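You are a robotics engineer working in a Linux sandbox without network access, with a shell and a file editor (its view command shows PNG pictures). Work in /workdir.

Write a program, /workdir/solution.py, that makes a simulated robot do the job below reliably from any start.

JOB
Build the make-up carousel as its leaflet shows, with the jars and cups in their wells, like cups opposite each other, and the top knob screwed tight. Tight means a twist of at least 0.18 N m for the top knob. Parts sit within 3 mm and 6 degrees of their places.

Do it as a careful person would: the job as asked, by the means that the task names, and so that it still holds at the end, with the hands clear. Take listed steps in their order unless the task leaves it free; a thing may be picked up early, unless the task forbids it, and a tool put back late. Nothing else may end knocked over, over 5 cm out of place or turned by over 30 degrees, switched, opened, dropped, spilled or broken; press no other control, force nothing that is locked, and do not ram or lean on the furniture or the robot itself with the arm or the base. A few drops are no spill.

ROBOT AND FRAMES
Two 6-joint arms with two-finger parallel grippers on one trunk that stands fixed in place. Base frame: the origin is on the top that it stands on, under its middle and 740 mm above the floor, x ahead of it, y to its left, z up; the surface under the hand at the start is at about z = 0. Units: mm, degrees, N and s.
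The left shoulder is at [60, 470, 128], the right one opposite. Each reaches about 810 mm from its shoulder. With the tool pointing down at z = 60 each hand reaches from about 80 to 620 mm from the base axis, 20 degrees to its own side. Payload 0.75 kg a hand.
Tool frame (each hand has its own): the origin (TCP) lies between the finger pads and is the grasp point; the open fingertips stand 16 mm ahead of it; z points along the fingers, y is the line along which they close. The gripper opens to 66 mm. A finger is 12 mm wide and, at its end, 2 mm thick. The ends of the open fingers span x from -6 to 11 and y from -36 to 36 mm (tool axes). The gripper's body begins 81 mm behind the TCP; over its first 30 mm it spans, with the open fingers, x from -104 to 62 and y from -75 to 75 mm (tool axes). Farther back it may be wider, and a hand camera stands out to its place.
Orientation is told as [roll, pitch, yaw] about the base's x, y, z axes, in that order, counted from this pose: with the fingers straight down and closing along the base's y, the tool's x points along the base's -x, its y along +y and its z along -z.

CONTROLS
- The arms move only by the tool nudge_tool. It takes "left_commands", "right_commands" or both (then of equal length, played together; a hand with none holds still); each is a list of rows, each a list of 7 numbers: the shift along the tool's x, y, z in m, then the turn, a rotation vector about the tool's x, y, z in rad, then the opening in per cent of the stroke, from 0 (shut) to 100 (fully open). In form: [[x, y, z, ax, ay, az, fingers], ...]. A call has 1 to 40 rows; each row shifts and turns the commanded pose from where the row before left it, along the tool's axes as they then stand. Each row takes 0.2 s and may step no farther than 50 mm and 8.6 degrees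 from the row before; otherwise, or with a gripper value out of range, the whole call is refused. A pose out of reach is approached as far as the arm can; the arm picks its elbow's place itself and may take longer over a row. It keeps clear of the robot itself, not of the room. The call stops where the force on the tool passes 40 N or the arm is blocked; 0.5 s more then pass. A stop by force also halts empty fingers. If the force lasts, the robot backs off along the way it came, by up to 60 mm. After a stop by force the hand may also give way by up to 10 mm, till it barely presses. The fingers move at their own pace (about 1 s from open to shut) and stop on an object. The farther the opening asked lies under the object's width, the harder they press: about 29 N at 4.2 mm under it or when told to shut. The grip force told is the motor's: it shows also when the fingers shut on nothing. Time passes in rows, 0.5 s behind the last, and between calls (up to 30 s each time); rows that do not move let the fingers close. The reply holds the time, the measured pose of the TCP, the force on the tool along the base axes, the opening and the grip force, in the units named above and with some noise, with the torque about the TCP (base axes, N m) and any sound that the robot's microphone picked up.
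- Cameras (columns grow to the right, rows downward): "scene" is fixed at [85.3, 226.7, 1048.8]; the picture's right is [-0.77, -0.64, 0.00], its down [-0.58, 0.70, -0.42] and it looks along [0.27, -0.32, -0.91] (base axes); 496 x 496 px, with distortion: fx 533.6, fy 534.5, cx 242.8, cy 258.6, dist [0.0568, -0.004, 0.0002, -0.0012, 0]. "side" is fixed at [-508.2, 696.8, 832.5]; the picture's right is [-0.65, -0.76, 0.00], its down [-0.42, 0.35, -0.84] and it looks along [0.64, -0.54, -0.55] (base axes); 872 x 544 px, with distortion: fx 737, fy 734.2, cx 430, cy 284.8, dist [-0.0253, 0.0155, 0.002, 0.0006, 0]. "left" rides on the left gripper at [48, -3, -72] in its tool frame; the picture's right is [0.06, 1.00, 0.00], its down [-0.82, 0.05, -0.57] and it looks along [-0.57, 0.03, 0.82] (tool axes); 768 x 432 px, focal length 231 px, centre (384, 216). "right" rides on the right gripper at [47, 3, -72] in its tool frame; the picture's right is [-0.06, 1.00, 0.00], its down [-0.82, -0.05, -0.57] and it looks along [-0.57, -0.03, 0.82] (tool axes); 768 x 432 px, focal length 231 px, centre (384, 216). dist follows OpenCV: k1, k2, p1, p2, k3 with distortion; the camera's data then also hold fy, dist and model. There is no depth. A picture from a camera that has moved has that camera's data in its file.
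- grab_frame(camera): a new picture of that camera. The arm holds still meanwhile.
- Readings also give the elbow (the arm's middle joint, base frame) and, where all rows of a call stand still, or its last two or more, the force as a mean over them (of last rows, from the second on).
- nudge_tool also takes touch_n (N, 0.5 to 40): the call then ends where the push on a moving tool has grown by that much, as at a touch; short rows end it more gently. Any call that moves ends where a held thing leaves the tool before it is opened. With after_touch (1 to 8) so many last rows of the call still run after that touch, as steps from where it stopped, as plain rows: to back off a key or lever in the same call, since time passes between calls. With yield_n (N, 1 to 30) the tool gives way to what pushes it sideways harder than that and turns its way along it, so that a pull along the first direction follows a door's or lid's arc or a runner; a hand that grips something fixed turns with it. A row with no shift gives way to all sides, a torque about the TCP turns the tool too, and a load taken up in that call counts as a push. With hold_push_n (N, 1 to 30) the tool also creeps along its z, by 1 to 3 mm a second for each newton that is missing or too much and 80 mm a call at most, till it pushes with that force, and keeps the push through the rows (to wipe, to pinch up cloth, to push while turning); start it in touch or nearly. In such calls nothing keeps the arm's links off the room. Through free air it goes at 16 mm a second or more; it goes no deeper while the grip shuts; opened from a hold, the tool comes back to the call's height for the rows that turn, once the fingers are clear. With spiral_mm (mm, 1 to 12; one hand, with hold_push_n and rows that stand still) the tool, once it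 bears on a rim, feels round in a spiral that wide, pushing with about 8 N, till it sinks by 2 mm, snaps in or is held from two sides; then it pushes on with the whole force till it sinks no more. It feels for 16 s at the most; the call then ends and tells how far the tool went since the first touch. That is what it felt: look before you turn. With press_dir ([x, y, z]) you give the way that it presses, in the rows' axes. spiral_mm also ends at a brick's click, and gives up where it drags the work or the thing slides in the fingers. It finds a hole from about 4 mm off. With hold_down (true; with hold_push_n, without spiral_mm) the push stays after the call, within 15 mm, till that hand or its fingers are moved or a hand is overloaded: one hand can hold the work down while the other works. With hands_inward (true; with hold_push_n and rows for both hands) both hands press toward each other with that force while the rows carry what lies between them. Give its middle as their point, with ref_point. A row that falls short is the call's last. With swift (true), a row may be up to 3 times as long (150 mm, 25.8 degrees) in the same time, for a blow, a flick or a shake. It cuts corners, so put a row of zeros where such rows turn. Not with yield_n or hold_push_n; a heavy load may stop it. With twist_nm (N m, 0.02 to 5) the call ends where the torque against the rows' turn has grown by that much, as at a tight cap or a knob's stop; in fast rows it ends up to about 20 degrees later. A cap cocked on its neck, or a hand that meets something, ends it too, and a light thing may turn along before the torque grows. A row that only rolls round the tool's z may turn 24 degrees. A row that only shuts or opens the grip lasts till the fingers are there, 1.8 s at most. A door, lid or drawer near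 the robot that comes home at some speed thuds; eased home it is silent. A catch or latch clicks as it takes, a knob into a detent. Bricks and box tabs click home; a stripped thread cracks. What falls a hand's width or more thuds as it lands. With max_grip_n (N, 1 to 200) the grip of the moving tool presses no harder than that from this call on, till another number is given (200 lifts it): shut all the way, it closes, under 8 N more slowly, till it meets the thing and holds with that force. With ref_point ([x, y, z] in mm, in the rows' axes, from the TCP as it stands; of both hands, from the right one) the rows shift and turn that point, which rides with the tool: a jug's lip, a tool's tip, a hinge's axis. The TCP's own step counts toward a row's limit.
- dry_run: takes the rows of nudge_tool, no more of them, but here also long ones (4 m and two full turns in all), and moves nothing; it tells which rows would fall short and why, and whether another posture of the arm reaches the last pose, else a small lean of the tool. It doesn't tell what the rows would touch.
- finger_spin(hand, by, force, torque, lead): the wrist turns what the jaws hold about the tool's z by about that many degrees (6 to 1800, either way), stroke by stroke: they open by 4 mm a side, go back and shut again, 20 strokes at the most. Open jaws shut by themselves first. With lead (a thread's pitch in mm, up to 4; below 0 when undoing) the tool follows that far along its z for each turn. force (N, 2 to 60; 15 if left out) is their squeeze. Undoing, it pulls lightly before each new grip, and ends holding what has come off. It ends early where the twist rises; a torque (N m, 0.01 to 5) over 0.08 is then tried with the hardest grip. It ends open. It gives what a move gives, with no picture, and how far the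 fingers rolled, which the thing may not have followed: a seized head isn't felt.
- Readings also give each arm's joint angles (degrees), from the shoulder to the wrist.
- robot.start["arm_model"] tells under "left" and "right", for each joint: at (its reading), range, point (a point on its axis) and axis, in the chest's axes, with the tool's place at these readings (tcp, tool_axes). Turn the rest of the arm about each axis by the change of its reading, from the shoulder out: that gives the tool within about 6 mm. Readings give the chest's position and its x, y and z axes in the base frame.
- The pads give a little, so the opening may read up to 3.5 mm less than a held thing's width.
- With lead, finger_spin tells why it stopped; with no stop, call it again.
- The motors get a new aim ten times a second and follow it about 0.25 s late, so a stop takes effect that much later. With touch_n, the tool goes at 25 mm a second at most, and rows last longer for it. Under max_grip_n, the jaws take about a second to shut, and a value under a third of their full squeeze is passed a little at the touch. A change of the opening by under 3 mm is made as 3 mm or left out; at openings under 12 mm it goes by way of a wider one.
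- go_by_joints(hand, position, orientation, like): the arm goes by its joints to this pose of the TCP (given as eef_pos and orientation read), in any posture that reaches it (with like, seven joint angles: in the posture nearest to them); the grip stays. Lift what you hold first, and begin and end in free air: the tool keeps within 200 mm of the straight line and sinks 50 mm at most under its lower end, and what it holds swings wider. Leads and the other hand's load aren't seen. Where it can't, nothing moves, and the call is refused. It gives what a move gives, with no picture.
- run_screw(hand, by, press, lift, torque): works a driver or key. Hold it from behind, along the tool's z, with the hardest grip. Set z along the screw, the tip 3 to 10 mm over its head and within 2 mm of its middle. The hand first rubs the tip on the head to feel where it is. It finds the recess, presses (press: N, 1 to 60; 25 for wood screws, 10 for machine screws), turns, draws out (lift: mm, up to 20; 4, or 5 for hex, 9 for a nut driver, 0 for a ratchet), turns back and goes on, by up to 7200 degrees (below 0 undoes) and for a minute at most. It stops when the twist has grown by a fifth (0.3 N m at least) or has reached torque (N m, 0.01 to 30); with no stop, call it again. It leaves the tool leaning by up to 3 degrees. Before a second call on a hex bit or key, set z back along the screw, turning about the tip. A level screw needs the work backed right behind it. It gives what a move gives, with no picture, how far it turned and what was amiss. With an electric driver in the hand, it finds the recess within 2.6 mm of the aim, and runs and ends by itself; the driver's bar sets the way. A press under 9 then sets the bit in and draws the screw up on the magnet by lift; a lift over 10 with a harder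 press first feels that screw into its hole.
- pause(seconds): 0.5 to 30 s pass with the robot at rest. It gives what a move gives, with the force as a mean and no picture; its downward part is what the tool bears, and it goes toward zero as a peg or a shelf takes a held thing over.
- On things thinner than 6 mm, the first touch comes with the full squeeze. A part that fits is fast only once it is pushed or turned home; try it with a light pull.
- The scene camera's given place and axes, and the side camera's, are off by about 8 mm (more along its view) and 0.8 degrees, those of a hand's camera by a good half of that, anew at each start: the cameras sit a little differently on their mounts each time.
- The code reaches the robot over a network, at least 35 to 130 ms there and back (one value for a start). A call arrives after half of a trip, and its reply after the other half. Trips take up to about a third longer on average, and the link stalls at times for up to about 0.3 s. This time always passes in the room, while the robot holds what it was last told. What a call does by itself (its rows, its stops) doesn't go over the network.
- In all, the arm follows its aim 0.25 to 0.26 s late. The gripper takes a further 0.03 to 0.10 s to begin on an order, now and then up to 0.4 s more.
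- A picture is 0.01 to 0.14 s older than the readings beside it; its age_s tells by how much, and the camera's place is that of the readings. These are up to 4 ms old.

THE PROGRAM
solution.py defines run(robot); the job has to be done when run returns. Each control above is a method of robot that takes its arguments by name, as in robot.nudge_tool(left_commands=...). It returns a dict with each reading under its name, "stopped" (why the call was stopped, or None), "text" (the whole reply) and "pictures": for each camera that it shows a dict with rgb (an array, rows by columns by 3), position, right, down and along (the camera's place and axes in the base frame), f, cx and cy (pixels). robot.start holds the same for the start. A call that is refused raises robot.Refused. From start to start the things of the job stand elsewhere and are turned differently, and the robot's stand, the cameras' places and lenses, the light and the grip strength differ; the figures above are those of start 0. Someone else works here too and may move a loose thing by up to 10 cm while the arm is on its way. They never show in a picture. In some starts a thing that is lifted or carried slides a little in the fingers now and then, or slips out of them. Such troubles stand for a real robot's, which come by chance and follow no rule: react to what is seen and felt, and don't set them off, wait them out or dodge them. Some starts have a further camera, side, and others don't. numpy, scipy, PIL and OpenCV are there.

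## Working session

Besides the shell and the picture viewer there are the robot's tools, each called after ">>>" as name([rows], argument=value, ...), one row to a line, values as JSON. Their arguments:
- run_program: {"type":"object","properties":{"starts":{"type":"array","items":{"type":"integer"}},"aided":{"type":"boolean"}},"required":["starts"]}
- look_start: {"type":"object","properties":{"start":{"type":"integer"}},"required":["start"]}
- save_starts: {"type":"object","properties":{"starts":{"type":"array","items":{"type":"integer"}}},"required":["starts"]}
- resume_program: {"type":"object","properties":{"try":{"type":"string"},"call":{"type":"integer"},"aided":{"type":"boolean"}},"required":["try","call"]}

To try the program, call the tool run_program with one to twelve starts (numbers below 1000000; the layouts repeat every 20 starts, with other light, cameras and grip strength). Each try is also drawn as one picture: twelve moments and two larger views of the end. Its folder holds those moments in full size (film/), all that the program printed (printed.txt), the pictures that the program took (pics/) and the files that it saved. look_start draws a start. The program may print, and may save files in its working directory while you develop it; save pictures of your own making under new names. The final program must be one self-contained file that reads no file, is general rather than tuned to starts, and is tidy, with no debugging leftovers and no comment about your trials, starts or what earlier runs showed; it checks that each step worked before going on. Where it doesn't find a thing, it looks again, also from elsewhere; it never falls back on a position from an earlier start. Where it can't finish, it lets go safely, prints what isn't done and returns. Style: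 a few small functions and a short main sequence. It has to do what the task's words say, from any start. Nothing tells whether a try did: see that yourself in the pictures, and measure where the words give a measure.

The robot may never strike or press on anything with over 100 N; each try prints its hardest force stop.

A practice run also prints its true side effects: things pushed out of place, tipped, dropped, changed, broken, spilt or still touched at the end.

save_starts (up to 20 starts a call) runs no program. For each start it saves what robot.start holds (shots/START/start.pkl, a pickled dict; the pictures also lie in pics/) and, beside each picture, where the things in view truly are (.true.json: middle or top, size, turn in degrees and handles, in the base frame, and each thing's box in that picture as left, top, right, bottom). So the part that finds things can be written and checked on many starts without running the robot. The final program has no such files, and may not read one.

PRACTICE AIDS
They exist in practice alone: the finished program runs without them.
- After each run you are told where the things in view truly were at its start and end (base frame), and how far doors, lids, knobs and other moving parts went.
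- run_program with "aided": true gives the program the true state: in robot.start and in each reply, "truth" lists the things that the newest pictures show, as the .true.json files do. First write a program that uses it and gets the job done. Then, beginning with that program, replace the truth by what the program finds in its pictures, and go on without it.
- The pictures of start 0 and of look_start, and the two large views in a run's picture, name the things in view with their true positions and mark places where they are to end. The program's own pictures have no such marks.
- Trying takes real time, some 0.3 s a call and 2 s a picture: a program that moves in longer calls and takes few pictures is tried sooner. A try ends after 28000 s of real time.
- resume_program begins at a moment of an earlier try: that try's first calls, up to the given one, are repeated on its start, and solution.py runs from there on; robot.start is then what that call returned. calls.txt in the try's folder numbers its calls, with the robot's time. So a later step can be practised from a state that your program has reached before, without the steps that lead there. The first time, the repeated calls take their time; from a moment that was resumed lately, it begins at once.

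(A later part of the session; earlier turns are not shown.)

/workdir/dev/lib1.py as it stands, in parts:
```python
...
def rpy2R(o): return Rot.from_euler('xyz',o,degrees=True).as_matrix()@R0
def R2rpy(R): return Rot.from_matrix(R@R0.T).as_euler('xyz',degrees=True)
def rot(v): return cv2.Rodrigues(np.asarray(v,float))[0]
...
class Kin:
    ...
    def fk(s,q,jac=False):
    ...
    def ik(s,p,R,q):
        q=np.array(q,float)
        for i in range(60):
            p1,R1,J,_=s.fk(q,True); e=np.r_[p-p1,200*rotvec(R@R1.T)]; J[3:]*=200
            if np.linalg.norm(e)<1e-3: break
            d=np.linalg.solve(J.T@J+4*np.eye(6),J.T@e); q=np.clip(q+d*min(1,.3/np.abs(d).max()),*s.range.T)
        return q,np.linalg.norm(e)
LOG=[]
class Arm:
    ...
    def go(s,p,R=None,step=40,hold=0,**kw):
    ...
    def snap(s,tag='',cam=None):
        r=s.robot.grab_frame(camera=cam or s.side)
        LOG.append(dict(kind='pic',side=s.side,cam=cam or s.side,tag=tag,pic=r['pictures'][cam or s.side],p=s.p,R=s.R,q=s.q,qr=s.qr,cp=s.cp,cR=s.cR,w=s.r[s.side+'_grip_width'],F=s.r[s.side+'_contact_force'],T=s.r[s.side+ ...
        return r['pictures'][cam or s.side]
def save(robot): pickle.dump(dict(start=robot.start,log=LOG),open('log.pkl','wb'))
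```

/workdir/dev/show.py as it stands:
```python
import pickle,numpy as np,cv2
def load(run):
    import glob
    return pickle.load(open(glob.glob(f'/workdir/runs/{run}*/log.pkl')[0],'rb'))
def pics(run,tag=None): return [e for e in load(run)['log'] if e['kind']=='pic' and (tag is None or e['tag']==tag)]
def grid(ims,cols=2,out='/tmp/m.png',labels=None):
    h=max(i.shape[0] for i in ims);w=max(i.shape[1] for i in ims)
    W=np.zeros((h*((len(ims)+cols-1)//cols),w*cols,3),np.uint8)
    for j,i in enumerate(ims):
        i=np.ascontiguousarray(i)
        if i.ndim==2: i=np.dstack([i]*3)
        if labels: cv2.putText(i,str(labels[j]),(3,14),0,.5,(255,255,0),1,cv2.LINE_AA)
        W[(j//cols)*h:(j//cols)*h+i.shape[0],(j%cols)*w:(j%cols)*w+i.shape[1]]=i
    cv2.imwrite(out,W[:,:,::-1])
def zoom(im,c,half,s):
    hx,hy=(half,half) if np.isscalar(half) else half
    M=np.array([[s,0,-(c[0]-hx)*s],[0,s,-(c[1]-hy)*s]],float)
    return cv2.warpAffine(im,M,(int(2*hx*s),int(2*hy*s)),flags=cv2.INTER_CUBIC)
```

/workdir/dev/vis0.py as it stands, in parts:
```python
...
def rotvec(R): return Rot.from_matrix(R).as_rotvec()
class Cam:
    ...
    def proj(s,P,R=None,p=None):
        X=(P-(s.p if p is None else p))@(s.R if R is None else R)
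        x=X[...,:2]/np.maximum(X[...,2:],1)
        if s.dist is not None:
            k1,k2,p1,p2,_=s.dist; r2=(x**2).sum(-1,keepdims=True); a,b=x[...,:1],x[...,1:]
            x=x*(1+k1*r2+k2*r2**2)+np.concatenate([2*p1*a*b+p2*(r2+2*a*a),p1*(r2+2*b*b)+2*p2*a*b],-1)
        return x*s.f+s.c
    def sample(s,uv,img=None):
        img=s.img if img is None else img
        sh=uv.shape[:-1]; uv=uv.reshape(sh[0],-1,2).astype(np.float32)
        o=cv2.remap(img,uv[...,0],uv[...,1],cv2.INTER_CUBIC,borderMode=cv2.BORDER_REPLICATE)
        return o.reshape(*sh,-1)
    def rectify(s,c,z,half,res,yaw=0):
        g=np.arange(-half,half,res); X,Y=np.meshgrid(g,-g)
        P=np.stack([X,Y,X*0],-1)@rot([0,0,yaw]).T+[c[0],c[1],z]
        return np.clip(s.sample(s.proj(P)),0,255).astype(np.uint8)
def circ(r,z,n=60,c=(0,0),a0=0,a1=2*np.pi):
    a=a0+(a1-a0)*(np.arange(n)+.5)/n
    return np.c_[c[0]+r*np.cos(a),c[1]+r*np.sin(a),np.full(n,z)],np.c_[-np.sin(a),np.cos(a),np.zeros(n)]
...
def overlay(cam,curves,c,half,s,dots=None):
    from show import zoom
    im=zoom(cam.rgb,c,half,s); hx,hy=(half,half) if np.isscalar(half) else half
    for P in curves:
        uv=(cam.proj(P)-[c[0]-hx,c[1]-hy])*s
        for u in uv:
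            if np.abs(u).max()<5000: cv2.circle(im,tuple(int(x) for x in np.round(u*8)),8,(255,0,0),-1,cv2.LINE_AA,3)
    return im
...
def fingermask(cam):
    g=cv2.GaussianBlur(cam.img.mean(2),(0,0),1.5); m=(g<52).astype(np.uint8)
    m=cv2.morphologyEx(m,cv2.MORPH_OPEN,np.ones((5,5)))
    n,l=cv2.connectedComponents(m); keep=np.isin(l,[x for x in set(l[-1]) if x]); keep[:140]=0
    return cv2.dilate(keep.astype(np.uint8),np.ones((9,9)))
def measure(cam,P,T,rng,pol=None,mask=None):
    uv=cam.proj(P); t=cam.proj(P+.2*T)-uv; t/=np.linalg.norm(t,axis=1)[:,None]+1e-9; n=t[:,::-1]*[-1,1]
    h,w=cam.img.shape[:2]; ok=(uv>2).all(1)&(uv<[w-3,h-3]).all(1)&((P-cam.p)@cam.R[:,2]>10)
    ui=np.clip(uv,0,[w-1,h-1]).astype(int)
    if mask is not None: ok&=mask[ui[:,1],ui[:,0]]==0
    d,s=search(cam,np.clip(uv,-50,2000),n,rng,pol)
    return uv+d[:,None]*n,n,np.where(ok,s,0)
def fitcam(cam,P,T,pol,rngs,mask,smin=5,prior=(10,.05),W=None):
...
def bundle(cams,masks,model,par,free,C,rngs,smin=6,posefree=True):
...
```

View /tmp/m.png

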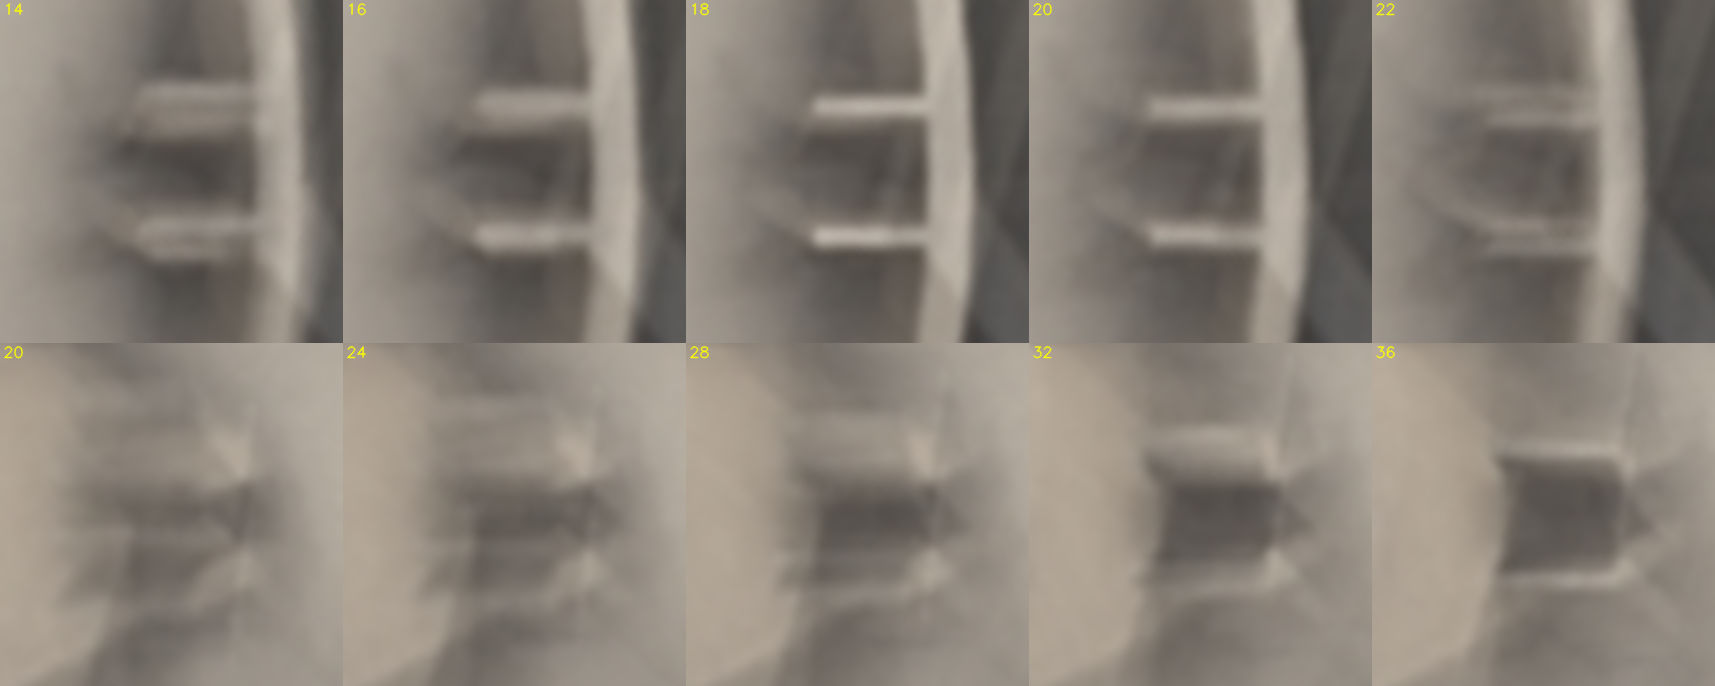

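```bash
cd /workdir/dev; cat > t2.py <<'E'
from show import *; from vis0 import *
P=pics('005','small'); C=np.array([440,-285,8.])
cams=[Cam(e['pic']) for e in P]; masks=[fingermask(c) for c in cams]
a,b=circ(68,12,200),circ(4.5,42,30)
Pm,T=np.r_[a[0],b[0]]+C,np.r_[a[1],b[1]]; pol=np.r_[-np.ones(200),np.ones(30)]
for cam,m in zip(cams,masks):
    x0=fitcam(cam,a[0]+C,a[1],pol[:200],(20,10,5,3),m,25,prior=(3,.03))
    x=fitcam(cam,Pm,T,pol,(8,5,3,2),m,15)
im0=np.mean([cams[i].rectify(C,8+10,75,.25) for i in (0,3,4,5,6,7,8,13,14,15)],0).astype(np.uint8)
par=dict(zr=12,ri=65,W=43,wi=17.5,wo=20.5,zw=10,hub=12,hole=4.5)
def model(q):
    L=[(circ(68,q['zr'],200),-1),(circ(q['hole'],42,30),1),(circ(q['hub'],42,40),-1),(circ(q['ri'],q['zr'],150),1)]
    for k in range(4):
        a=np.pi/4+k*np.pi/2;c=q['W']*np.array([np.cos(a),np.sin(a)])
        L+=[(circ(q['wi'],q['zw'],40,c),1),(circ(q['wo'],q['zw'],40,c),-1)]
    return cat(L)
bundle(cams,masks,model,par,list(par),C,(6,4,3,2,1.5,1.5,1))
pickle.dump([(c.R,c.p) for c in cams],open('poses_small.pkl','wb'))
grid([im0]+[overlay(cams[i],[model(par)[0]+C],cams[i].proj(C+[0,0,15]),100,3) for i in (2,10)],3)
E
python3 t2.py
```

```text
{'zr': 11.11, 'ri': 64.73, 'W': 42.93, 'wi': 17.42, 'wo': 20.46, 'zw': 10.33, 'hub': 10.95, 'hole': 4.42} med 0.151
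```

View /tmp/m.png

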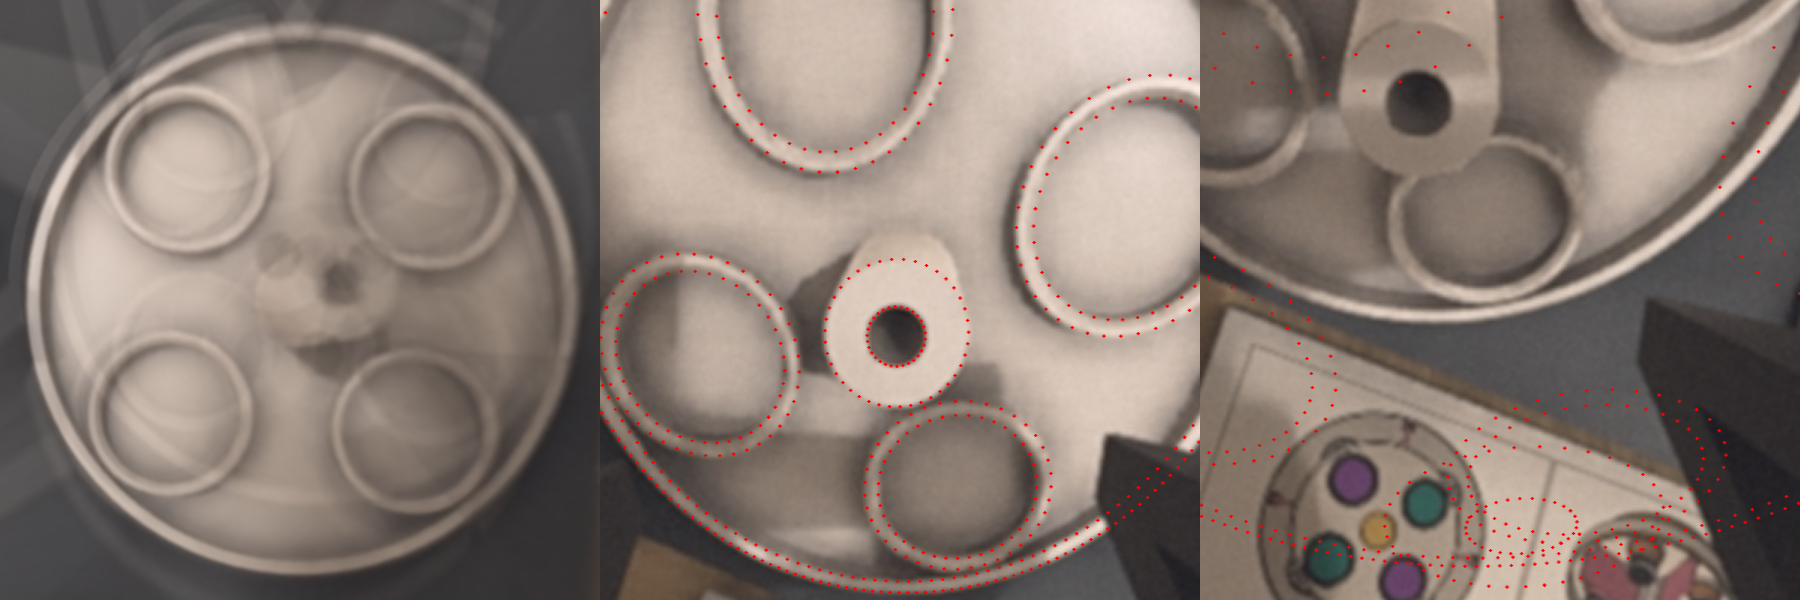

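```bash
cd /workdir/dev; cat > t2.py <<'E'
from show import *; from vis0 import *
P=pics('005','small'); C=np.array([440,-285,8.])
cams=[Cam(e['pic']) for e in P]; masks=[fingermask(c) for c in cams]
poses=pickle.load(open('poses_small.pkl','rb'))
par=dict(zr=11.5,ri=65,W=43,wi=17.5,wo=20.5,zw=10,hub=11,hole=4.5)
def model(q):
    L=[(circ(68,q['zr'],200),-1),(circ(q['hole'],42,30),1),(circ(q['hub'],42,40),-1),(circ(q['ri'],q['zr'],150),1)]
    for k in range(4):
        a=np.pi/4+k*np.pi/2;c=q['W']*np.array([np.cos(a),np.sin(a)])
        L+=[(circ(q['wi'],q['zw'],40,c),1),(circ(q['wo'],q['zw'],40,c),-1)]
    return cat(L)
dR=poses[2][0]@cams[2].R.T; dp=poses[2][1]-cams[2].p
Pm,T,pol=model(par)
for c,m in zip(cams,masks):
    R,p=c.R.copy(),c.p.copy(); best=None
    for k in range(12):
        c.R,c.p=dR@R,p+dp+np.random.randn(3)*3*(k>0)
        fitcam(c,Pm+C,T,pol,(8,5,3,2),m,6,prior=(3,.02))
        mm,n,s=measure(c,Pm+C,T,1,pol,m); sc=np.minimum(s,20).sum()
        if best is None or sc>best[0]: best=(sc,c.R,c.p)
    c.R,c.p=best[1:]
bundle(cams,masks,model,par,list(par),C,(2,1.5,1.5,1))
pickle.dump([(c.R,c.p) for c in cams],open('poses_small2.pkl','wb'))
for tag,f in (('large','poses_large.pkl'),('small','poses_small2.pkl')):
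  for e,(R,p) in zip(pics('005',tag),pickle.load(open(f,'rb'))):
    c=Cam(e['pic']); tc=c.R.T@(e['p']-c.p)
    print(np.degrees(e['q']).round(0),'dTCP',(p+R@tc-e['p']).round(1),'dR',np.degrees(rotvec(R@c.R.T)),'cam in tool',(e['R'].T@(c.p-e['p'])).round(1))
E
python3 t2.py
```

```text
{'zr': 11.07, 'ri': 64.73, 'W': 42.94, 'wi': 17.41, 'wo': 20.46, 'zw': 10.33, 'hub': 10.95, 'hole': 4.43} med 0.146
[42. 27. 64.  0. 89. -0.] dTCP [-6.4 -4.7  6.6] dR [-0.09 -2.26 -1.84] cam in tool [ 48.2  -3.4 -70.9]
[42. 28. 70.  0. 81. -0.] dTCP [-6.6 -4.9  6.7] dR [-0.08 -2.2  -2.09] cam in tool [ 48.1  -3.5 -70.7]
[42. 33. 65.  0. 82. -0.] dTCP [-6.7 -4.9  6.8] dR [-0.07 -2.21 -2.08] cam in tool [ 47.9  -3.5 -70.7]
[42. 30. 68.  0. 83. -0.] dTCP [-6.4 -5.   6.7] dR [-0.06 -2.2  -2.06] cam in tool [ 48.4  -3.4 -71. ]
[42. 29. 70.  0. 82. 45.] dTCP [-4.6 -9.3  6.7] dR [-0.3  -2.43 -2.16] cam in tool [ 48.3  -2.7 -70.9]
[42. 29. 70.  0. 81. 90.] dTCP [ -0.1 -10.9   7.1] dR [-0.36 -2.74 -2.08] cam in tool [ 47.9  -2.2 -70.8]
[ 42.  29.  70.   0.  81. -45.] dTCP [-4.7 -0.3  6.9] dR [ 0.22 -2.22 -2.1 ] cam in tool [ 47.2  -3.7 -71. ]
[ 42.  29.  70.   0.  81. -90.] dTCP [-0.5  1.3  6.9] dR [ 0.44 -2.51 -2.08] cam in tool [ 47.1  -3.3 -71.1]
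[  42.   29.   70.    0.   81. -135.] dTCP [ 3.9 -0.4  7.3] dR [ 0.49 -2.8  -2.1 ] cam in tool [ 46.7  -2.8 -70.9]
[ 42.  29.  70.   0.  82. -46.] dTCP [-4.7 -0.5  7.1] dR [ 0.24 -2.25 -2.12] cam in tool [ 47.6  -3.8 -70.6]
[42. 20. 87.  1. 54. -1.] dTCP [-8.9 -4.8  7.2] dR [ 0.15 -2.43 -2.62] cam in tool [ 48.5  -3.7 -71.2]
[ 42.   9. 107.   0.  24.  -0.] dTCP [-12.1  -4.9   7. ] dR [ 0.39 -2.63 -2.74] cam in tool [ 48.7  -3.3 -71.2]
[42. 33. 63.  0. 98. -0.] dTCP [-5.  -5.4  5.9] dR [-0.3  -2.04 -1.89] cam in tool [ 47.9  -3.5 -70.8]
[ 49.  31.  70. -19.  83.   9.] dTCP [-7.8 -8.2  6.8] dR [-0.15 -1.76 -2.63] cam in tool [ 48.3  -3.4 -70.9]
[ 35.  30.  70.  20.  83. -10.] dTCP [-5.6 -2.1  5.5] dR [ 0.15 -2.45 -1.52] cam in tool [ 48.   -2.8 -70.8]
[42. 30. 70.  1. 82. -0.] dTCP [-6.5 -5.   6.7] dR [-0.06 -2.24 -2.09] cam in tool [ 48.1  -3.4 -70.8]
[37. 30. 70.  0. 82. -5.] dTCP [-6.2 -4.5  6.7] dR [ 0.14 -2.21 -2.08] cam in tool [ 48.   -3.3 -70.9]
[42. 29. 70.  0. 82. -0.] dTCP [-6.4 -4.9  6.7] dR [-0.09 -2.22 -2.08] cam in tool [ 48.1  -3.2 -70.8]
[47. 29. 70.  0. 82.  4.] dTCP [-6.8 -5.4  6.8] dR [-0.29 -2.27 -2.13] cam in tool [ 48.1  -3.3 -70.5]
[42. 29. 70.  0. 82.  0.] dTCP [-6.4 -5.   6.8] dR [-0.08 -2.19 -2.1 ] cam in tool [ 48.1  -3.3 -70.8]
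[26. 13. 89.  0. 77.  0.] dTCP [ 1.5 -3.2  0.4] dR [-4.98 -0.16  3.61] cam in tool [ 47.7   2.  -70.9]
[26. 16. 94.  0. 70.  0.] dTCP [ 1.3 -3.   1.2] dR [-4.84 -0.11  4.04] cam in tool [ 47.7   1.8 -70.3]
[26. 20. 90.  0. 70. -0.] dTCP [ 1.1 -2.8  0.8] dR [-4.8   0.    4.09] cam in tool [ 47.7   2.  -70.9]
[26. 17. 92.  0. 72.  0.] dTCP [ 1.4 -3.2  0.8] dR [-4.84 -0.09  4.05] cam in tool [ 48.    2.2 -70.7]
[ 26.  17.  93.   0.  71. -45.] dTCP [ 2.4 -3.3  0.7] dR [-5.02 -0.05  4.12] cam in tool [ 48.4   2.4 -70.9]
[ 26.  17.  93.   0.  71. -90.] dTCP [ 3.4 -2.9  0.7] dR [-5.01 -0.31  4.1 ] cam in tool [ 48.2   3.3 -70.9]
[26. 17. 93.  0. 71. 45.] dTCP [ 0.9 -2.4  0.8] dR [-4.57  0.03  4.27] cam in tool [ 47.    2.1 -70.8]
[26. 17. 93.  0. 71. 90.] dTCP [ 1.  -1.3  0.3] dR [-4.43 -0.24  4.2 ] cam in tool [ 46.3   2.5 -71.3]
[ 26.  17.  93.   0.  71. 135.] dTCP [ 2.  -0.9  0.5] dR [-4.54 -0.46  4.17] cam in tool [ 46.5   3.1 -71. ]
[26. 16. 94.  0. 70. 45.] dTCP [ 0.6 -2.2  0.7] dR [-4.56  0.01  4.18] cam in tool [ 46.7   2.  -70.9]
[ 26.   9. 107.   0.  45.   0.] dTCP [-0.4  0.2 -2. ] dR [-5.07 -0.15  4.51] cam in tool [ 48.   2. -71.]
[ 26.  -0. 124.   1.  17.  -0.] dTCP [-2.4  5.6 -4.5] dR [-5.19 -0.22  5.06] cam in tool [ 48.2   2.  -71. ]
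[26. 20. 89.  0. 86.  0.] dTCP [ 2.4 -4.1  2.3] dR [-4.53  0.06  3.9 ] cam in tool [ 47.5   1.9 -70.7]
[ 18.  19.  93.  21.  73. -14.] dTCP [-2.7 -3.1 -3.5] dR [-4.3  0.2  4.7] cam in tool [ 47.8   1.8 -71.2]
[ 34.  17.  93. -20.  73.  14.] dTCP [ 4.8 -1.2  5.8] dR [-4.98 -0.37  3.57] cam in tool [ 48.    2.2 -70.7]
[26. 17. 94.  0. 71. -0.] dTCP [ 1.3 -3.2  0.8] dR [-4.82 -0.02  4.16] cam in tool [ 47.5   2.  -70.9]
[31. 17. 94.  0. 71.  5.] dTCP [ 2.  -3.6  0.5] dR [-4.72 -0.4   4.16] cam in tool [ 47.7   1.5 -70.8]
[26. 17. 93.  0. 71. -0.] dTCP [ 1.4 -3.2  0.7] dR [-4.78  0.08  4.12] cam in tool [ 47.8   2.2 -70.8]
[20. 17. 94.  0. 71. -6.] dTCP [ 0.7 -2.6  1.1] dR [-4.79  0.51  4.18] cam in tool [ 47.5   1.9 -70.8]
[26. 17. 94.  0. 70. -1.] dTCP [ 1.2 -3.   0.7] dR [-4.86 -0.03  4.19] cam in tool [ 47.7   2.  -70.9]
```

```bash
cd /workdir/dev; cat > t3.py <<'E'
from show import *; from vis0 import *; from lib1 import Kin
st=load('005')['start']
for tag,f,side in (('large','poses_large.pkl','left'),('small','poses_small2.pkl','right')):
    k=Kin(st,side); E=pics('005',tag); poses=pickle.load(open(f,'rb'))
    cams=[Cam(e['pic']) for e in E]
    Rc=Rot.from_matrix([e['R'].T@c.R for e,c in zip(E,cams)]).mean().as_matrix()
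    A=np.vstack([np.c_[e['R'],np.eye(3)] for e in E]); b=np.concatenate([c.p-e['p'] for e,c in zip(E,cams)])
    sol=np.linalg.lstsq(A,b,rcond=None)[0]; print('cam offset',sol,'rms',(A@sol-b).std()); tc=sol[:3]
    qs=[k.ik(c.p-sol[3:]-c.R@Rc.T@tc,c.R@Rc.T,e['q'])[0] for e,c in zip(E,cams)]
    def res(x,use):
        x=x*use; out=[]
        for q,(R,p) in zip(qs,poses):
            p1,R1,J,pts=k.fk(q,True)
            tau=np.array([sum(m*np.cross(c-pts[j],[0,0,-1])@J[3:,j] for m,c,l in ((.9,(pts[1]+pts[2])/2,1),(.9,(pts[2]+pts[4])/2,2),(1.,p1-R1[:,2]*110,5)) if l>=j) for j in range(6)])/1000*9.8
            p1,R1=k.fk(q+np.radians(x[:6]+x[15:21]*tau))
            pc=p1+R1@(tc+x[6:9])+x[12:15]; Rcam=R1@rot(np.radians(x[9:12]))@Rc
            d=Rcam@R.T; c=p+R@[0,0,130]
            out.append(np.r_[(pc+Rcam@[0,0,130]-c)/.15,np.degrees(rotvec(d))/.05])
        return np.r_[np.concatenate(out),x[:6]/3,x[6:9]/5,x[9:12]/.6,x[12:15]/8,x[15:21]/.5]
    for use in (np.r_[np.ones(12),np.zeros(9)],np.r_[np.ones(15),np.zeros(6)],np.ones(21)):
        o=least_squares(res,np.zeros(21),args=(use,)); x=o.x*use; r=o.fun[:-21].reshape(-1,6)
        print(side,'dq',x[:6],'he',x[6:9],x[9:12],'base',x[12:15],'flex',x[15:],'rms',r.std(0)*[.15,.15,.15,.05,.05,.05])
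E
python3 t3.py
```

```text
cam offset [ 47.51  -2.82 -71.83  -0.82   0.01  -1.01] rms 0.14146483915753363
left dq [ 1.2  -0.94  1.26 -1.82 -2.23 -0.55] he [ 4.05 -3.97 -4.53] [0.35 0.21 0.07] base [0. 0. 0.] flex [0. 0. 0. 0. 0. 0.] rms [0.24 0.32 0.31 0.07 0.07 0.06]
left dq [ 0.76  0.1  -0.1  -1.86 -1.91 -0.96] he [ 4.09 -3.82 -6.  ] [0.4  0.2  0.08] base [-5.98  0.15  0.36] flex [0. 0. 0. 0. 0. 0.] rms [0.07 0.11 0.12 0.03 0.03 0.05]
left dq [ 0.76  0.03 -0.13 -1.86 -1.89 -0.96] he [ 4.1  -3.82 -5.93] [0.4  0.2  0.08] base [-5.98  0.15  0.31] flex [ 0.    0.01  0.    0.    0.05 -0.01] rms [0.07 0.11 0.12 0.03 0.03 0.05]
cam offset [ 47.38   2.88 -71.53   0.07  -0.99  -0.68] rms 0.15615589500501798
right dq [ 1.51  1.37 -1.55 -4.58  2.05 -1.12] he [ 1.  -0.5 -2.1] [-0.02  0.25 -0.04] base [0. 0. 0.] flex [0. 0. 0. 0. 0. 0.] rms [0.18 0.46 0.45 0.06 0.08 0.1 ]
right dq [ 1.14 -0.    0.38 -4.63  1.44 -1.41] he [ 0.93 -0.61 -1.14] [-0.05  0.27 -0.05] base [5.25 5.98 0.27] flex [0. 0. 0. 0. 0. 0.] rms [0.2  0.2  0.24 0.03 0.05 0.07]
right dq [ 1.14  0.06  0.22 -4.63  1.42 -1.41] he [ 0.93 -0.61 -0.95] [-0.05  0.27 -0.05] base [5.15 5.97 0.65] flex [-0.   -0.    0.04  0.07  0.03 -0.  ] rms [0.2  0.2  0.24 0.03 0.05 0.07]
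```

```bash
cd /workdir/dev; cat > cal0.py <<'E'
from vis0 import *; from lib1 import Kin,rpy2R
X0={'left':np.array([0.76,0.1,-0.1,-1.86,-1.91,-0.96,4.09,-3.82,-6.,0.4,0.2,0.08,-5.98,0.15,0.36]),
    'right':np.array([1.14,0,0.38,-4.63,1.44,-1.41,0.93,-0.61,-1.14,-0.05,0.27,-0.05,5.25,5.98,0.27])}
class Cal:
    def __init__(s,st,side):
        s.k=Kin(st,side); c=Cam(st['pictures'][side]); R=rpy2R(st[side+'_orientation']); s.side=side
        s.Rc=R.T@c.R; s.tc=np.array([47.45,-2.85 if side=='left' else 2.85,-71.7]); s.b=c.p-R@s.tc-st[side+'_eef_pos']; s.x=X0[side]
    def cam(s,e):
        c=Cam(e['pic']); R=c.R@s.Rc.T; q=s.k.ik(c.p-s.b-R@s.tc,R,e['q'])[0]; x=s.x
        p1,R1=s.k.fk(q+np.radians(x[:6])); c.tp,c.tR=p1+x[12:15],R1
        c.p=c.tp+R1@(s.tc+x[6:9]); c.R=R1@rot(np.radians(x[9:12]))@s.Rc; return c
E
cat > t4.py <<'E'
from show import *; from cal0 import *
st=load('005')['start']; K={s:Cal(st,s) for s in ('left','right')}
print(K['left'].Rc,K['right'].Rc,K['left'].b,K['right'].b)
ims=[]
for e in pics('005','fing'):
    if e['w']>60 and len(ims)<4 and (len(ims)==0 or e['side']=='right'):
        c=K[e['side']].cam(e)
        for sg in (-1,1):
            X,Z=np.meshgrid(np.arange(-25,25,.1),np.arange(-50,25,.1))
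            P=np.stack([X,X*0+sg*e['w']/2,Z],-1)@c.tR.T+c.tp
            im=np.clip(255*(np.clip(c.sample(c.proj(P)),0,255)/150)**.8,0,255).astype(np.uint8)
            for v in range(-20,25,10): im[:,250+10*v]=(255,0,0) if v==0 else (0,160,255)
            for v in range(-40,25,10): im[500+10*v]=(255,0,0) if v==0 else (0,160,255)
            ims.append(im)
grid(ims,4)
E
python3 t4.py
```

```text
[[ 0.06 -0.82 -0.57]
 [ 1.    0.05  0.03]
 [-0.   -0.57  0.82]] [[-0.06 -0.82 -0.57]
 [ 1.   -0.05 -0.03]
 [-0.   -0.57  0.82]] [-0.96  0.11 -0.96] [ 0.29 -1.11 -0.85]
```

View /tmp/m.png

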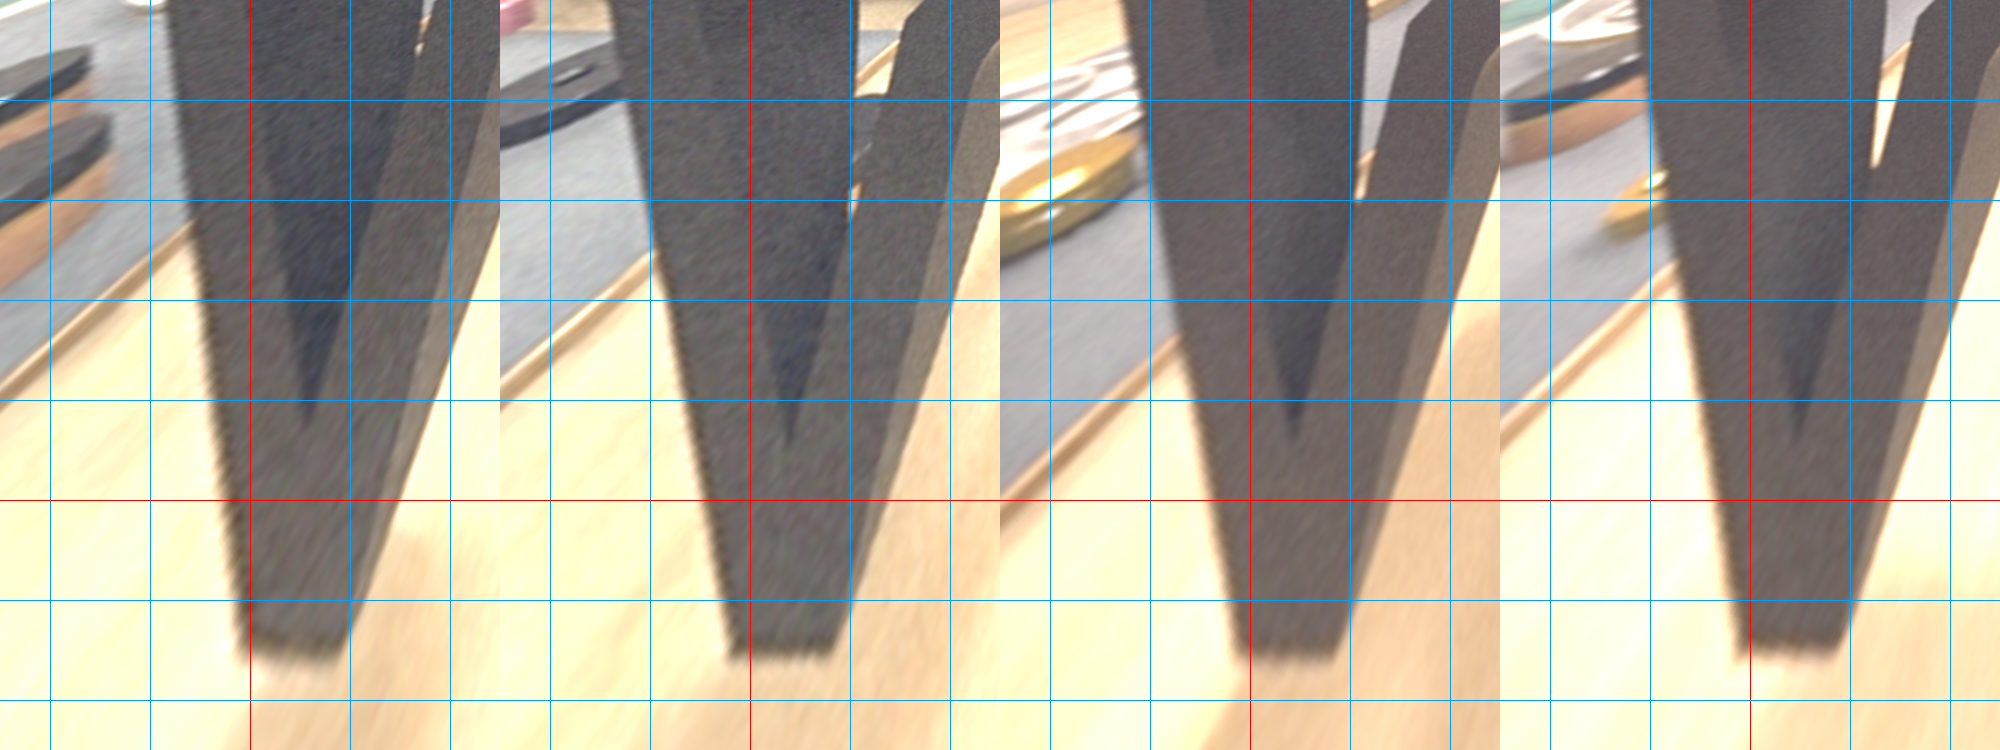

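```bash
cd /workdir; cat dev/lib1.py > dev/lib2.py; cat >> dev/lib2.py <<'E'
X0={'left':np.array([0.76,0.1,-0.1,-1.86,-1.91,-0.96,4.09,-3.82,-6.,0.4,0.2,0.08,-5.98,0.15,0.36]),
    'right':np.array([1.14,0,0.38,-4.63,1.44,-1.41,0.93,-0.61,-1.14,-0.05,0.27,-0.05,5.25,5.98,0.27])}
LAG=np.radians([.12,.68,.5,.3,.33,.2])
def Rz(a): return rot([0,0,np.radians(a)])
class TArm(Arm):
    def __init__(s,robot,side):
        s.x=X0[side]; Arm.__init__(s,robot,side); s.qc=s.q.copy(); s.verbose=False; s.mid=np.zeros(6)
    def take(s,r):
        Arm.take(s,r); s.tp,s.tR=s.k.fk(s.q+np.radians(s.x[:6])); s.tp=s.tp+s.x[12:15]
    def az(s,p): d=np.array(p[:2])-s.k.pt[0][:2]; return np.degrees(np.arctan2(d[1],d[0]))
    def q4(s,p,R):
        q,e=s.k.ik(np.array(p,float)-s.x[12:15],R,s.q); assert e<.5,('unreachable',p,e); return q-np.radians(s.x[:6])
    def to(s,p,R=None,comp=True,**kw):
        s.goal=np.array(p,float); s.goalR=R=s.goalR if R is None else R
        q=s.q4(p,R); d=q-s.q
        if comp: q=q+LAG*np.clip(d/np.radians(.1),-1,1)
        s.go(*s.k.fk(q),**kw); return s.tp-s.goal
    def fine(s,p,R=None,tol=.5,n=6):
        e=[s.to(p,R)]
        while np.linalg.norm(e[-1])>tol and len(e)<n:
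            q=s.q4(p,s.goalR); d=q-s.q; off=s.qc-s.q
            big=np.abs(d)>np.radians(.04)
            new=np.where(big,np.where(np.sign(d)==np.sign(off),np.where(np.abs(off)>.6*LAG,s.qc+d,q+.8*LAG*np.sign(d)),q+.8*LAG*np.sign(d)),s.q+.3*off)
            s.go(*s.k.fk(new)); e.append(s.tp-s.goal)
        print('fine',[round(float(np.linalg.norm(x)),1) for x in e]); return e[-1]
    def grip(s,mm,**kw):
        s.g=float(np.clip(mm/66.1*100,0,100)); r=s.robot.nudge_tool(**{s.side+'_commands':[[0,0,0,0,0,0,s.g]]},**kw); s.take(r)
        print('grip',mm,r[s.side+'_grip_width'],r[s.side+'_grasp_force'],r['stopped'] or '')
    def say(s,t=''):
        r=s.r; snd=[l for l in r['text'].split('\n') if not l.startswith(('left','right','chest','time'))]
        print(t,s.side[0],r['time'],'at',s.tp.round(1),'err',(s.tp-s.goal).round(1),'F',r[s.side+'_contact_force'],'w',r[s.side+'_grip_width'],r['stopped'] or '',snd or '')
def truth(robot,name,cam='scene'):
    r=robot.grab_frame(camera=cam)
    return [(t['centre'],t['yaw'],t['tilt']) for t in r['truth'] if t['name']==name]
def lean(az,tilt): return Rz(az)@rpy2R([0,-tilt,0])
E
cat dev/lib2.py > solution.py; cat >> solution.py <<'E'
def run(robot):
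  try:
    L,R=TArm(robot,'left'),TArm(robot,'right')
    L.to([300,280,200],lean(-30,0))
    f=np.array([415,-115,0.]); a=R.az(f); O=lean(a,0); g=O@[2,0,0]
    R.to(f-g+[0,0,215],O); R.grip(30); R.fine(f-g+[0,0,150]); R.snap('pre'); R.say()
    r=robot.pause(seconds=.5); print(r['right_contact_force'])
    R.grip(0); R.to(f-g+[0,0,165],step=8);R.say('lift');R.to(f-g+[0,0,190],step=8); R.say('lift'); R.snap('held'); print(truth(robot,'carousel foot'))
    R.to(f-g+[0,0,215],step=10); R.say()
    n=np.array([165,0,0.]); a=R.az(n); O=lean(a,0); g=O@[2,0,0]
    R.to(n-g+[0,0,215],O,step=20); R.say('over'); R.snap('held');print(truth(robot,'carousel foot'))
    for z in (160,150,145,140,135): R.to(n-g+[0,0,z],step=8); R.say('down')
    R.grip(40); R.say(); R.to(n-g+[0,0,205]); R.snap('foot'); print(truth(robot,'carousel foot'))
    R.grip(66);R.to(n+[-20,-130,205]); R.to(n+[-10,-110,60],lean(85,20)); R.snap('footside')
    R.to(n+[-10,-110,120],lean(85,20));R.to(n+[0,-110,160],lean(90,50))
    R.snap('side','side')
  finally: save(robot)
E
```

```text
(no output)
```

>>> run_program(starts=[0], aided=true)

```text
start 0: the program ran to its end; ended at 33 s after 36 calls; force stops 0; side effects: none; picture: runs/006_start0/film.png
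truly, at the start (base frame, mm): carousel foot middle [415.0, -115.0, 91.0], turned -16.0 degrees; bearing ring middle [364.0, 297.0, 13.0], turned -159.0 degrees; spacer sleeve middle [482.0, 331.0, 16.0], turned 93.0 degrees; collar middle [272.0, -23.0, 13.0], turned -90.0 degrees; large tier middle [425.0, 140.0, 39.0], turned -90.0 degrees; small tier middle [440.0, -285.0, 29.0], turned -90.0 degrees; divider middle [365.0, -435.0, 31.0], turned -90.0 degrees; powder jar middle [294.0, 40.0, 23.0], turned 21.0 degrees; tall cup middle [290.0, -215.0, 27.0], turned -90.0 degrees; divider middle [410.0, -435.0, 31.0], turned -90.0 degrees; powder jar middle [280.0, 110.0, 23.0], turned -90.0 degrees; low cup middle [283.0, -78.0, 21.0], turned -113.0 degrees; divider middle [455.0, -435.0, 31.0], turned -90.0 degrees; powder jar middle [361.0, 13.0, 23.0], turned -52.0 degrees; tall cup middle [233.0, -485.0, 24.0], turned -35.0 degrees; divider middle [500.0, -435.0, 31.0], turned -90.0 degrees
truly, at the end (base frame, mm): carousel foot middle [163.0, -8.0, 83.0], turned 17.0 degrees; bearing ring middle [364.0, 297.0, 13.0], turned -159.0 degrees; spacer sleeve middle [482.0, 331.0, 16.0], turned 93.0 degrees; collar middle [272.0, -23.0, 13.0], turned -90.0 degrees; large tier middle [425.0, 140.0, 39.0], turned -90.0 degrees; small tier middle [440.0, -285.0, 29.0], turned -90.0 degrees; divider middle [365.0, -435.0, 31.0], turned -90.0 degrees; powder jar middle [294.0, 40.0, 23.0], turned 21.0 degrees; tall cup middle [290.0, -215.0, 27.0], turned -90.0 degrees; divider middle [410.0, -435.0, 31.0], turned -90.0 degrees; powder jar middle [280.0, 110.0, 23.0], turned -90.0 degrees; low cup middle [283.0, -78.0, 21.0], turned -113.0 degrees; divider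 middle [455.0, -435.0, 31.0], turned -90.0 degrees; powder jar middle [361.0, 13.0, 23.0], turned -52.0 degrees; tall cup middle [233.0, -485.0, 24.0], turned -35.0 degrees; divider middle [500.0, -435.0, 31.0], turned -90.0 degrees
grip 30 30.0 0.0 
fine [6.4, 1.1, 2.3, 1.8, 2.9, 3.3]
 r 9.4 at [ 418.1 -113.7  152.9] err [ 1.6 -0.1  2.9] F [-4.1, -4.7, -1.5] w 30.0  
[-3.0, -3.6, -2.5]
grip 0 7.6 29.2 
lift r 12.8 at [ 415.4 -114.7  162.9] err [-1.1 -1.1 -2.1] F [-2.9, -2.7, -7.6] w 7.6  
lift r 13.7 at [ 416.1 -113.   180.6] err [-0.4  0.6 -9.4] F [-4.5, -4.7, -8.4] w 7.6  
[([409.0, -118.0, 106.0], -16.0, 1)]
 r 15.2 at [ 415.5 -114.4  212.5] err [-0.9 -0.8 -2.5] F [-4.8, -4.7, -8.5] w 7.6  
over r 18.7 at [163.4  -0.8 211.1] err [-2.  -2.8 -3.9] F [-2.4, -6.3, -8.8] w 7.6  
[([160.0, -9.0, 135.0], 17.0, 1)]
down r 20.7 at [166.4   0.3 159.2] err [ 1.  -1.7 -0.8] F [0.6, 0.7, 6.3] w 7.6  
down r 21.9 at [166.5  -0.  158.1] err [ 1.  -2.   8.1] F [0.2, -6.5, 19.4] w 8.0  
down r 22.6 at [166.8   1.3 155.4] err [ 1.4 -0.7 10.4] F [-1.6, -5.1, 19.4] w 8.0  
down r 23.4 at [166.9   2.1 152.3] err [ 1.5  0.2 12.3] F [-0.6, -4.3, 21.7] w 8.0  
down r 24.1 at [167.2   3.1 147.9] err [ 1.7  1.1 12.9] F [1.0, -1.8, 20.9] w 8.0  
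grip 40 39.9 0.1 
 r 25.2 at [165.4   2.  130.1] err [-0.1  0.1 -4.9] F [0.8, 0.0, 1.3] w 39.9  
[([163.0, -8.0, 83.0], 17.0, 0)]
grip 66 65.7 0.0
```

```bash
cd /workdir/dev; cat > t4.py <<'E'
from show import *; from cal0 import *
D=load('006'); st=D['start']; K={s:Cal(st,s) for s in ('left','right')}
P=[e for e in D['log'] if e['kind']=='pic']
ims=[];
for e in P[:5]:
    c=K['right'].cam(e); ims.append(zoom(c.rgb,(384,200),(125,200),1.6))
grid(ims,5,labels=[e['tag'] for e in P])
for e in D['log']:
    if e['kind']=='go' and e['side']=='right' and e['r']['time']<14: print(e['r']['time'],np.degrees(e['qc']),np.degrees(e['q']-e['qc']))
E
python3 t4.py
```

```text
3.5 [43.92 30.65 48.33  4.93 99.09  1.1 ] [-0.14 -0.4   0.64 -0.18 -0.04  0.07]
5.6 [43.75 28.05 63.88  4.33 85.79  1.5 ] [ 0.07  1.7  -1.   -0.15  0.72 -0.18]
6.3 [43.8  27.03 64.37  4.87 85.4   1.38] [ 0.04  1.71 -0.89 -0.11  0.68  0.2 ]
7.2 [43.7  28.22 62.98  4.39 85.88  1.1 ] [ 0.15  0.48  0.09 -0.14  0.3   0.12]
7.9 [43.65 28.55 63.78  4.87 85.82  1.46] [ 0.14  0.23 -0.62 -0.32  0.05 -0.15]
8.7 [43.74 28.18 63.99  4.95 86.38  1.36] [ 0.03  0.57 -0.51 -0.07  0.39  0.  ]
9.4 [43.76 28.58 62.98  4.39 85.72  1.14] [ 0.    0.21 -0.26 -0.04  0.79  0.22]
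12.8 [43.8  28.04 60.12  4.93 89.27  1.37] [-0.03  0.75  0.7  -0.26 -0.06  0.1 ]
13.7 [43.82 29.65 54.82  4.51 94.26  1.1 ] [ 0.02  0.37  0.58  0.19 -0.14  0.34]
```

View /tmp/m.png

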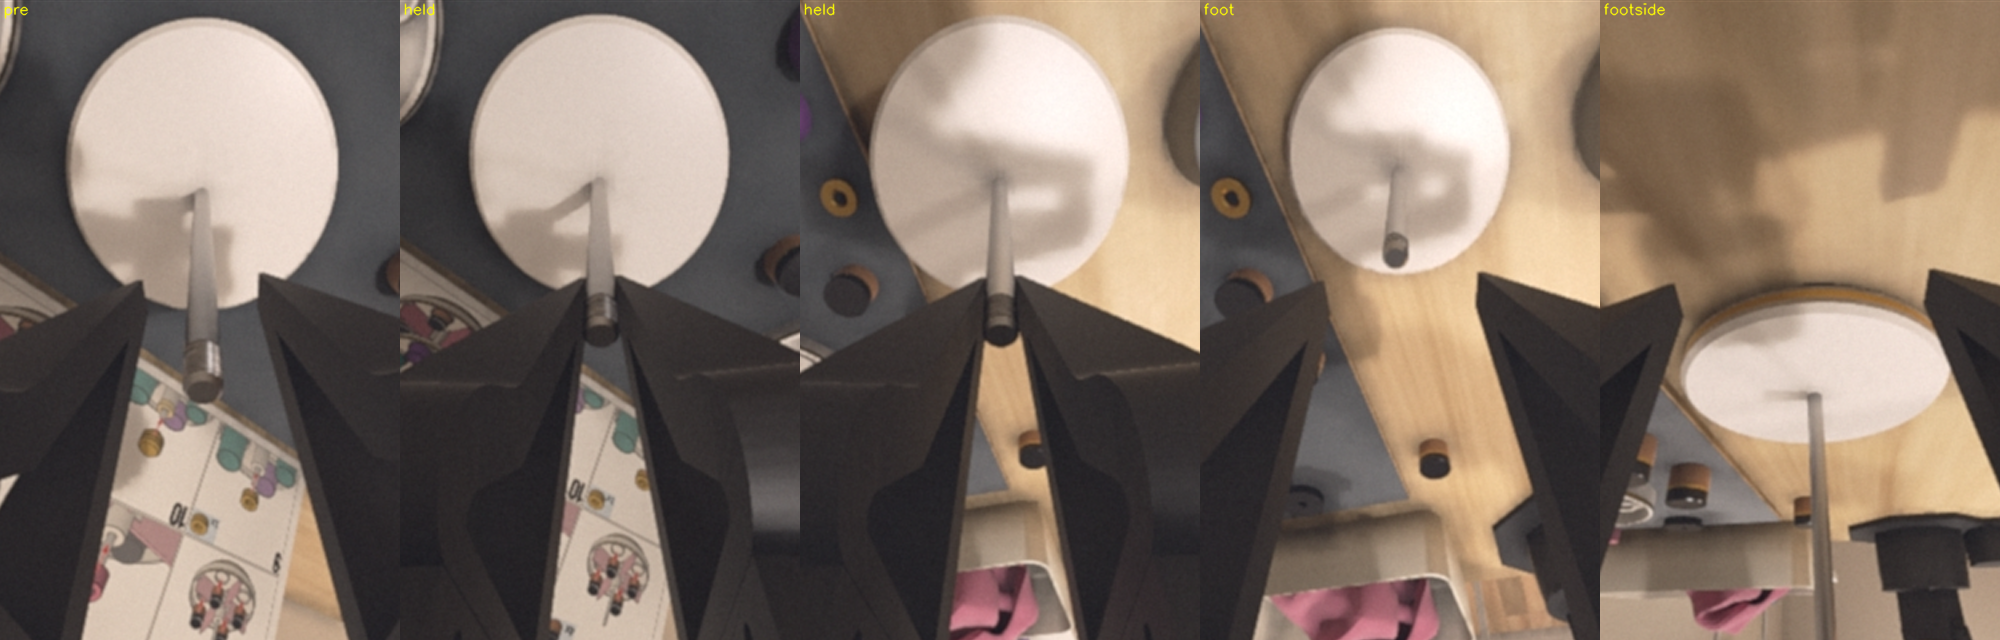

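```bash
cd /workdir; cat dev/lib1.py > dev/lib3.py; cat >> dev/lib3.py <<'E'
X0={'left':np.array([0.76,0.1,-0.1,-1.86,-1.91,-0.96,4.09,-3.82,-6.,0.4,0.2,0.08,-5.98,0.15,0.36]),
    'right':np.array([1.14,0,0.38,-4.63,1.44,-1.41,0.93,-0.61,-1.14,-0.05,0.27,-0.05,5.25,5.98,0.27])}
def Rz(a): return rot([0,0,np.radians(a)])
def lean(az,tilt): return Rz(az)@rpy2R([0,-tilt,0])
def truth(robot,name,cam='scene'):
    r=robot.grab_frame(camera=cam)
    return [(t['centre'],t['yaw'],t['tilt']) for t in r['truth'] if t['name']==name]
class JArm(Arm):
    def __init__(s,robot,side):
        s.x=X0[side]; Arm.__init__(s,robot,side); s.qc=s.q.copy(); s.verbose=False
    def take(s,r):
        Arm.take(s,r); s.tp,s.tR=s.k.fk(s.q+np.radians(s.x[:6])); s.tp=s.tp+s.x[12:15]
    def az(s,p): d=np.array(p[:2])-s.k.pt[0][:2]; return np.degrees(np.arctan2(d[1],d[0]))
    def sync(s):
        r=s.robot.go_by_joints(hand=s.side,position=s.p.tolist(),orientation=R2rpy(s.R).tolist(),like=s.r[s.side+'_joint angles'])
        s.cp,s.cR,s.qc=s.p.copy(),s.R.copy(),s.q.copy(); t=s.r['time']; s.take(r); print('sync',r['time']-t,s.p-s.cp,r['stopped'])
    def play(s,qs,**kw):
        rows=[]
        for q in qs:
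            p,R=s.k.fk(q); rows+=s.rows(p,R); s.cp,s.cR=p,R
        q0=s.q; s.qc=qs[-1]; r=s.robot.nudge_tool(**{s.side+'_commands':rows},**kw); s.take(r)
        LOG.append(dict(kind='play',side=s.side,qs=qs,q0=q0,q=s.q,r={k:v for k,v in r.items() if k!='pictures'}))
E
cat dev/lib3.py > solution.py; cat >> solution.py <<'E'
def run(robot):
  try:
    L,R=JArm(robot,'left'),JArm(robot,'right'); rng=np.random.default_rng(0)
    L.go([300,280,200],lean(-30,0))
    for A,c in ((R,[165,0,185]),(R,[165,-50,50]),(R,[260,-250,70])):
        A.go(c,lean(A.az(c),0)); A.sync()
        band=np.radians([.12,1.,.7,.3,.33,.2]); 
        for i in range(50):
            u=rng.choice([-1,1],6)*(band*rng.uniform(.6,1.5,6)+np.radians(rng.uniform(0,1,6)**2*[.4,.6,.6,.6,.6,.6]))
            u=np.where(rng.random(6)<.25,0,u)
            if i%2==0: q0=A.k.ik(np.array(c,float),lean(A.az(c),0),A.q)[0]; u=np.where(np.abs(q0-A.q)>np.radians(.5),np.abs(u)*np.sign(q0-A.q),u)
            q=A.q+u; mid=q-np.clip(u,-band,band)
            A.play([q,q,q,mid])
  finally: save(robot)
E
```

```text
(no output)
```

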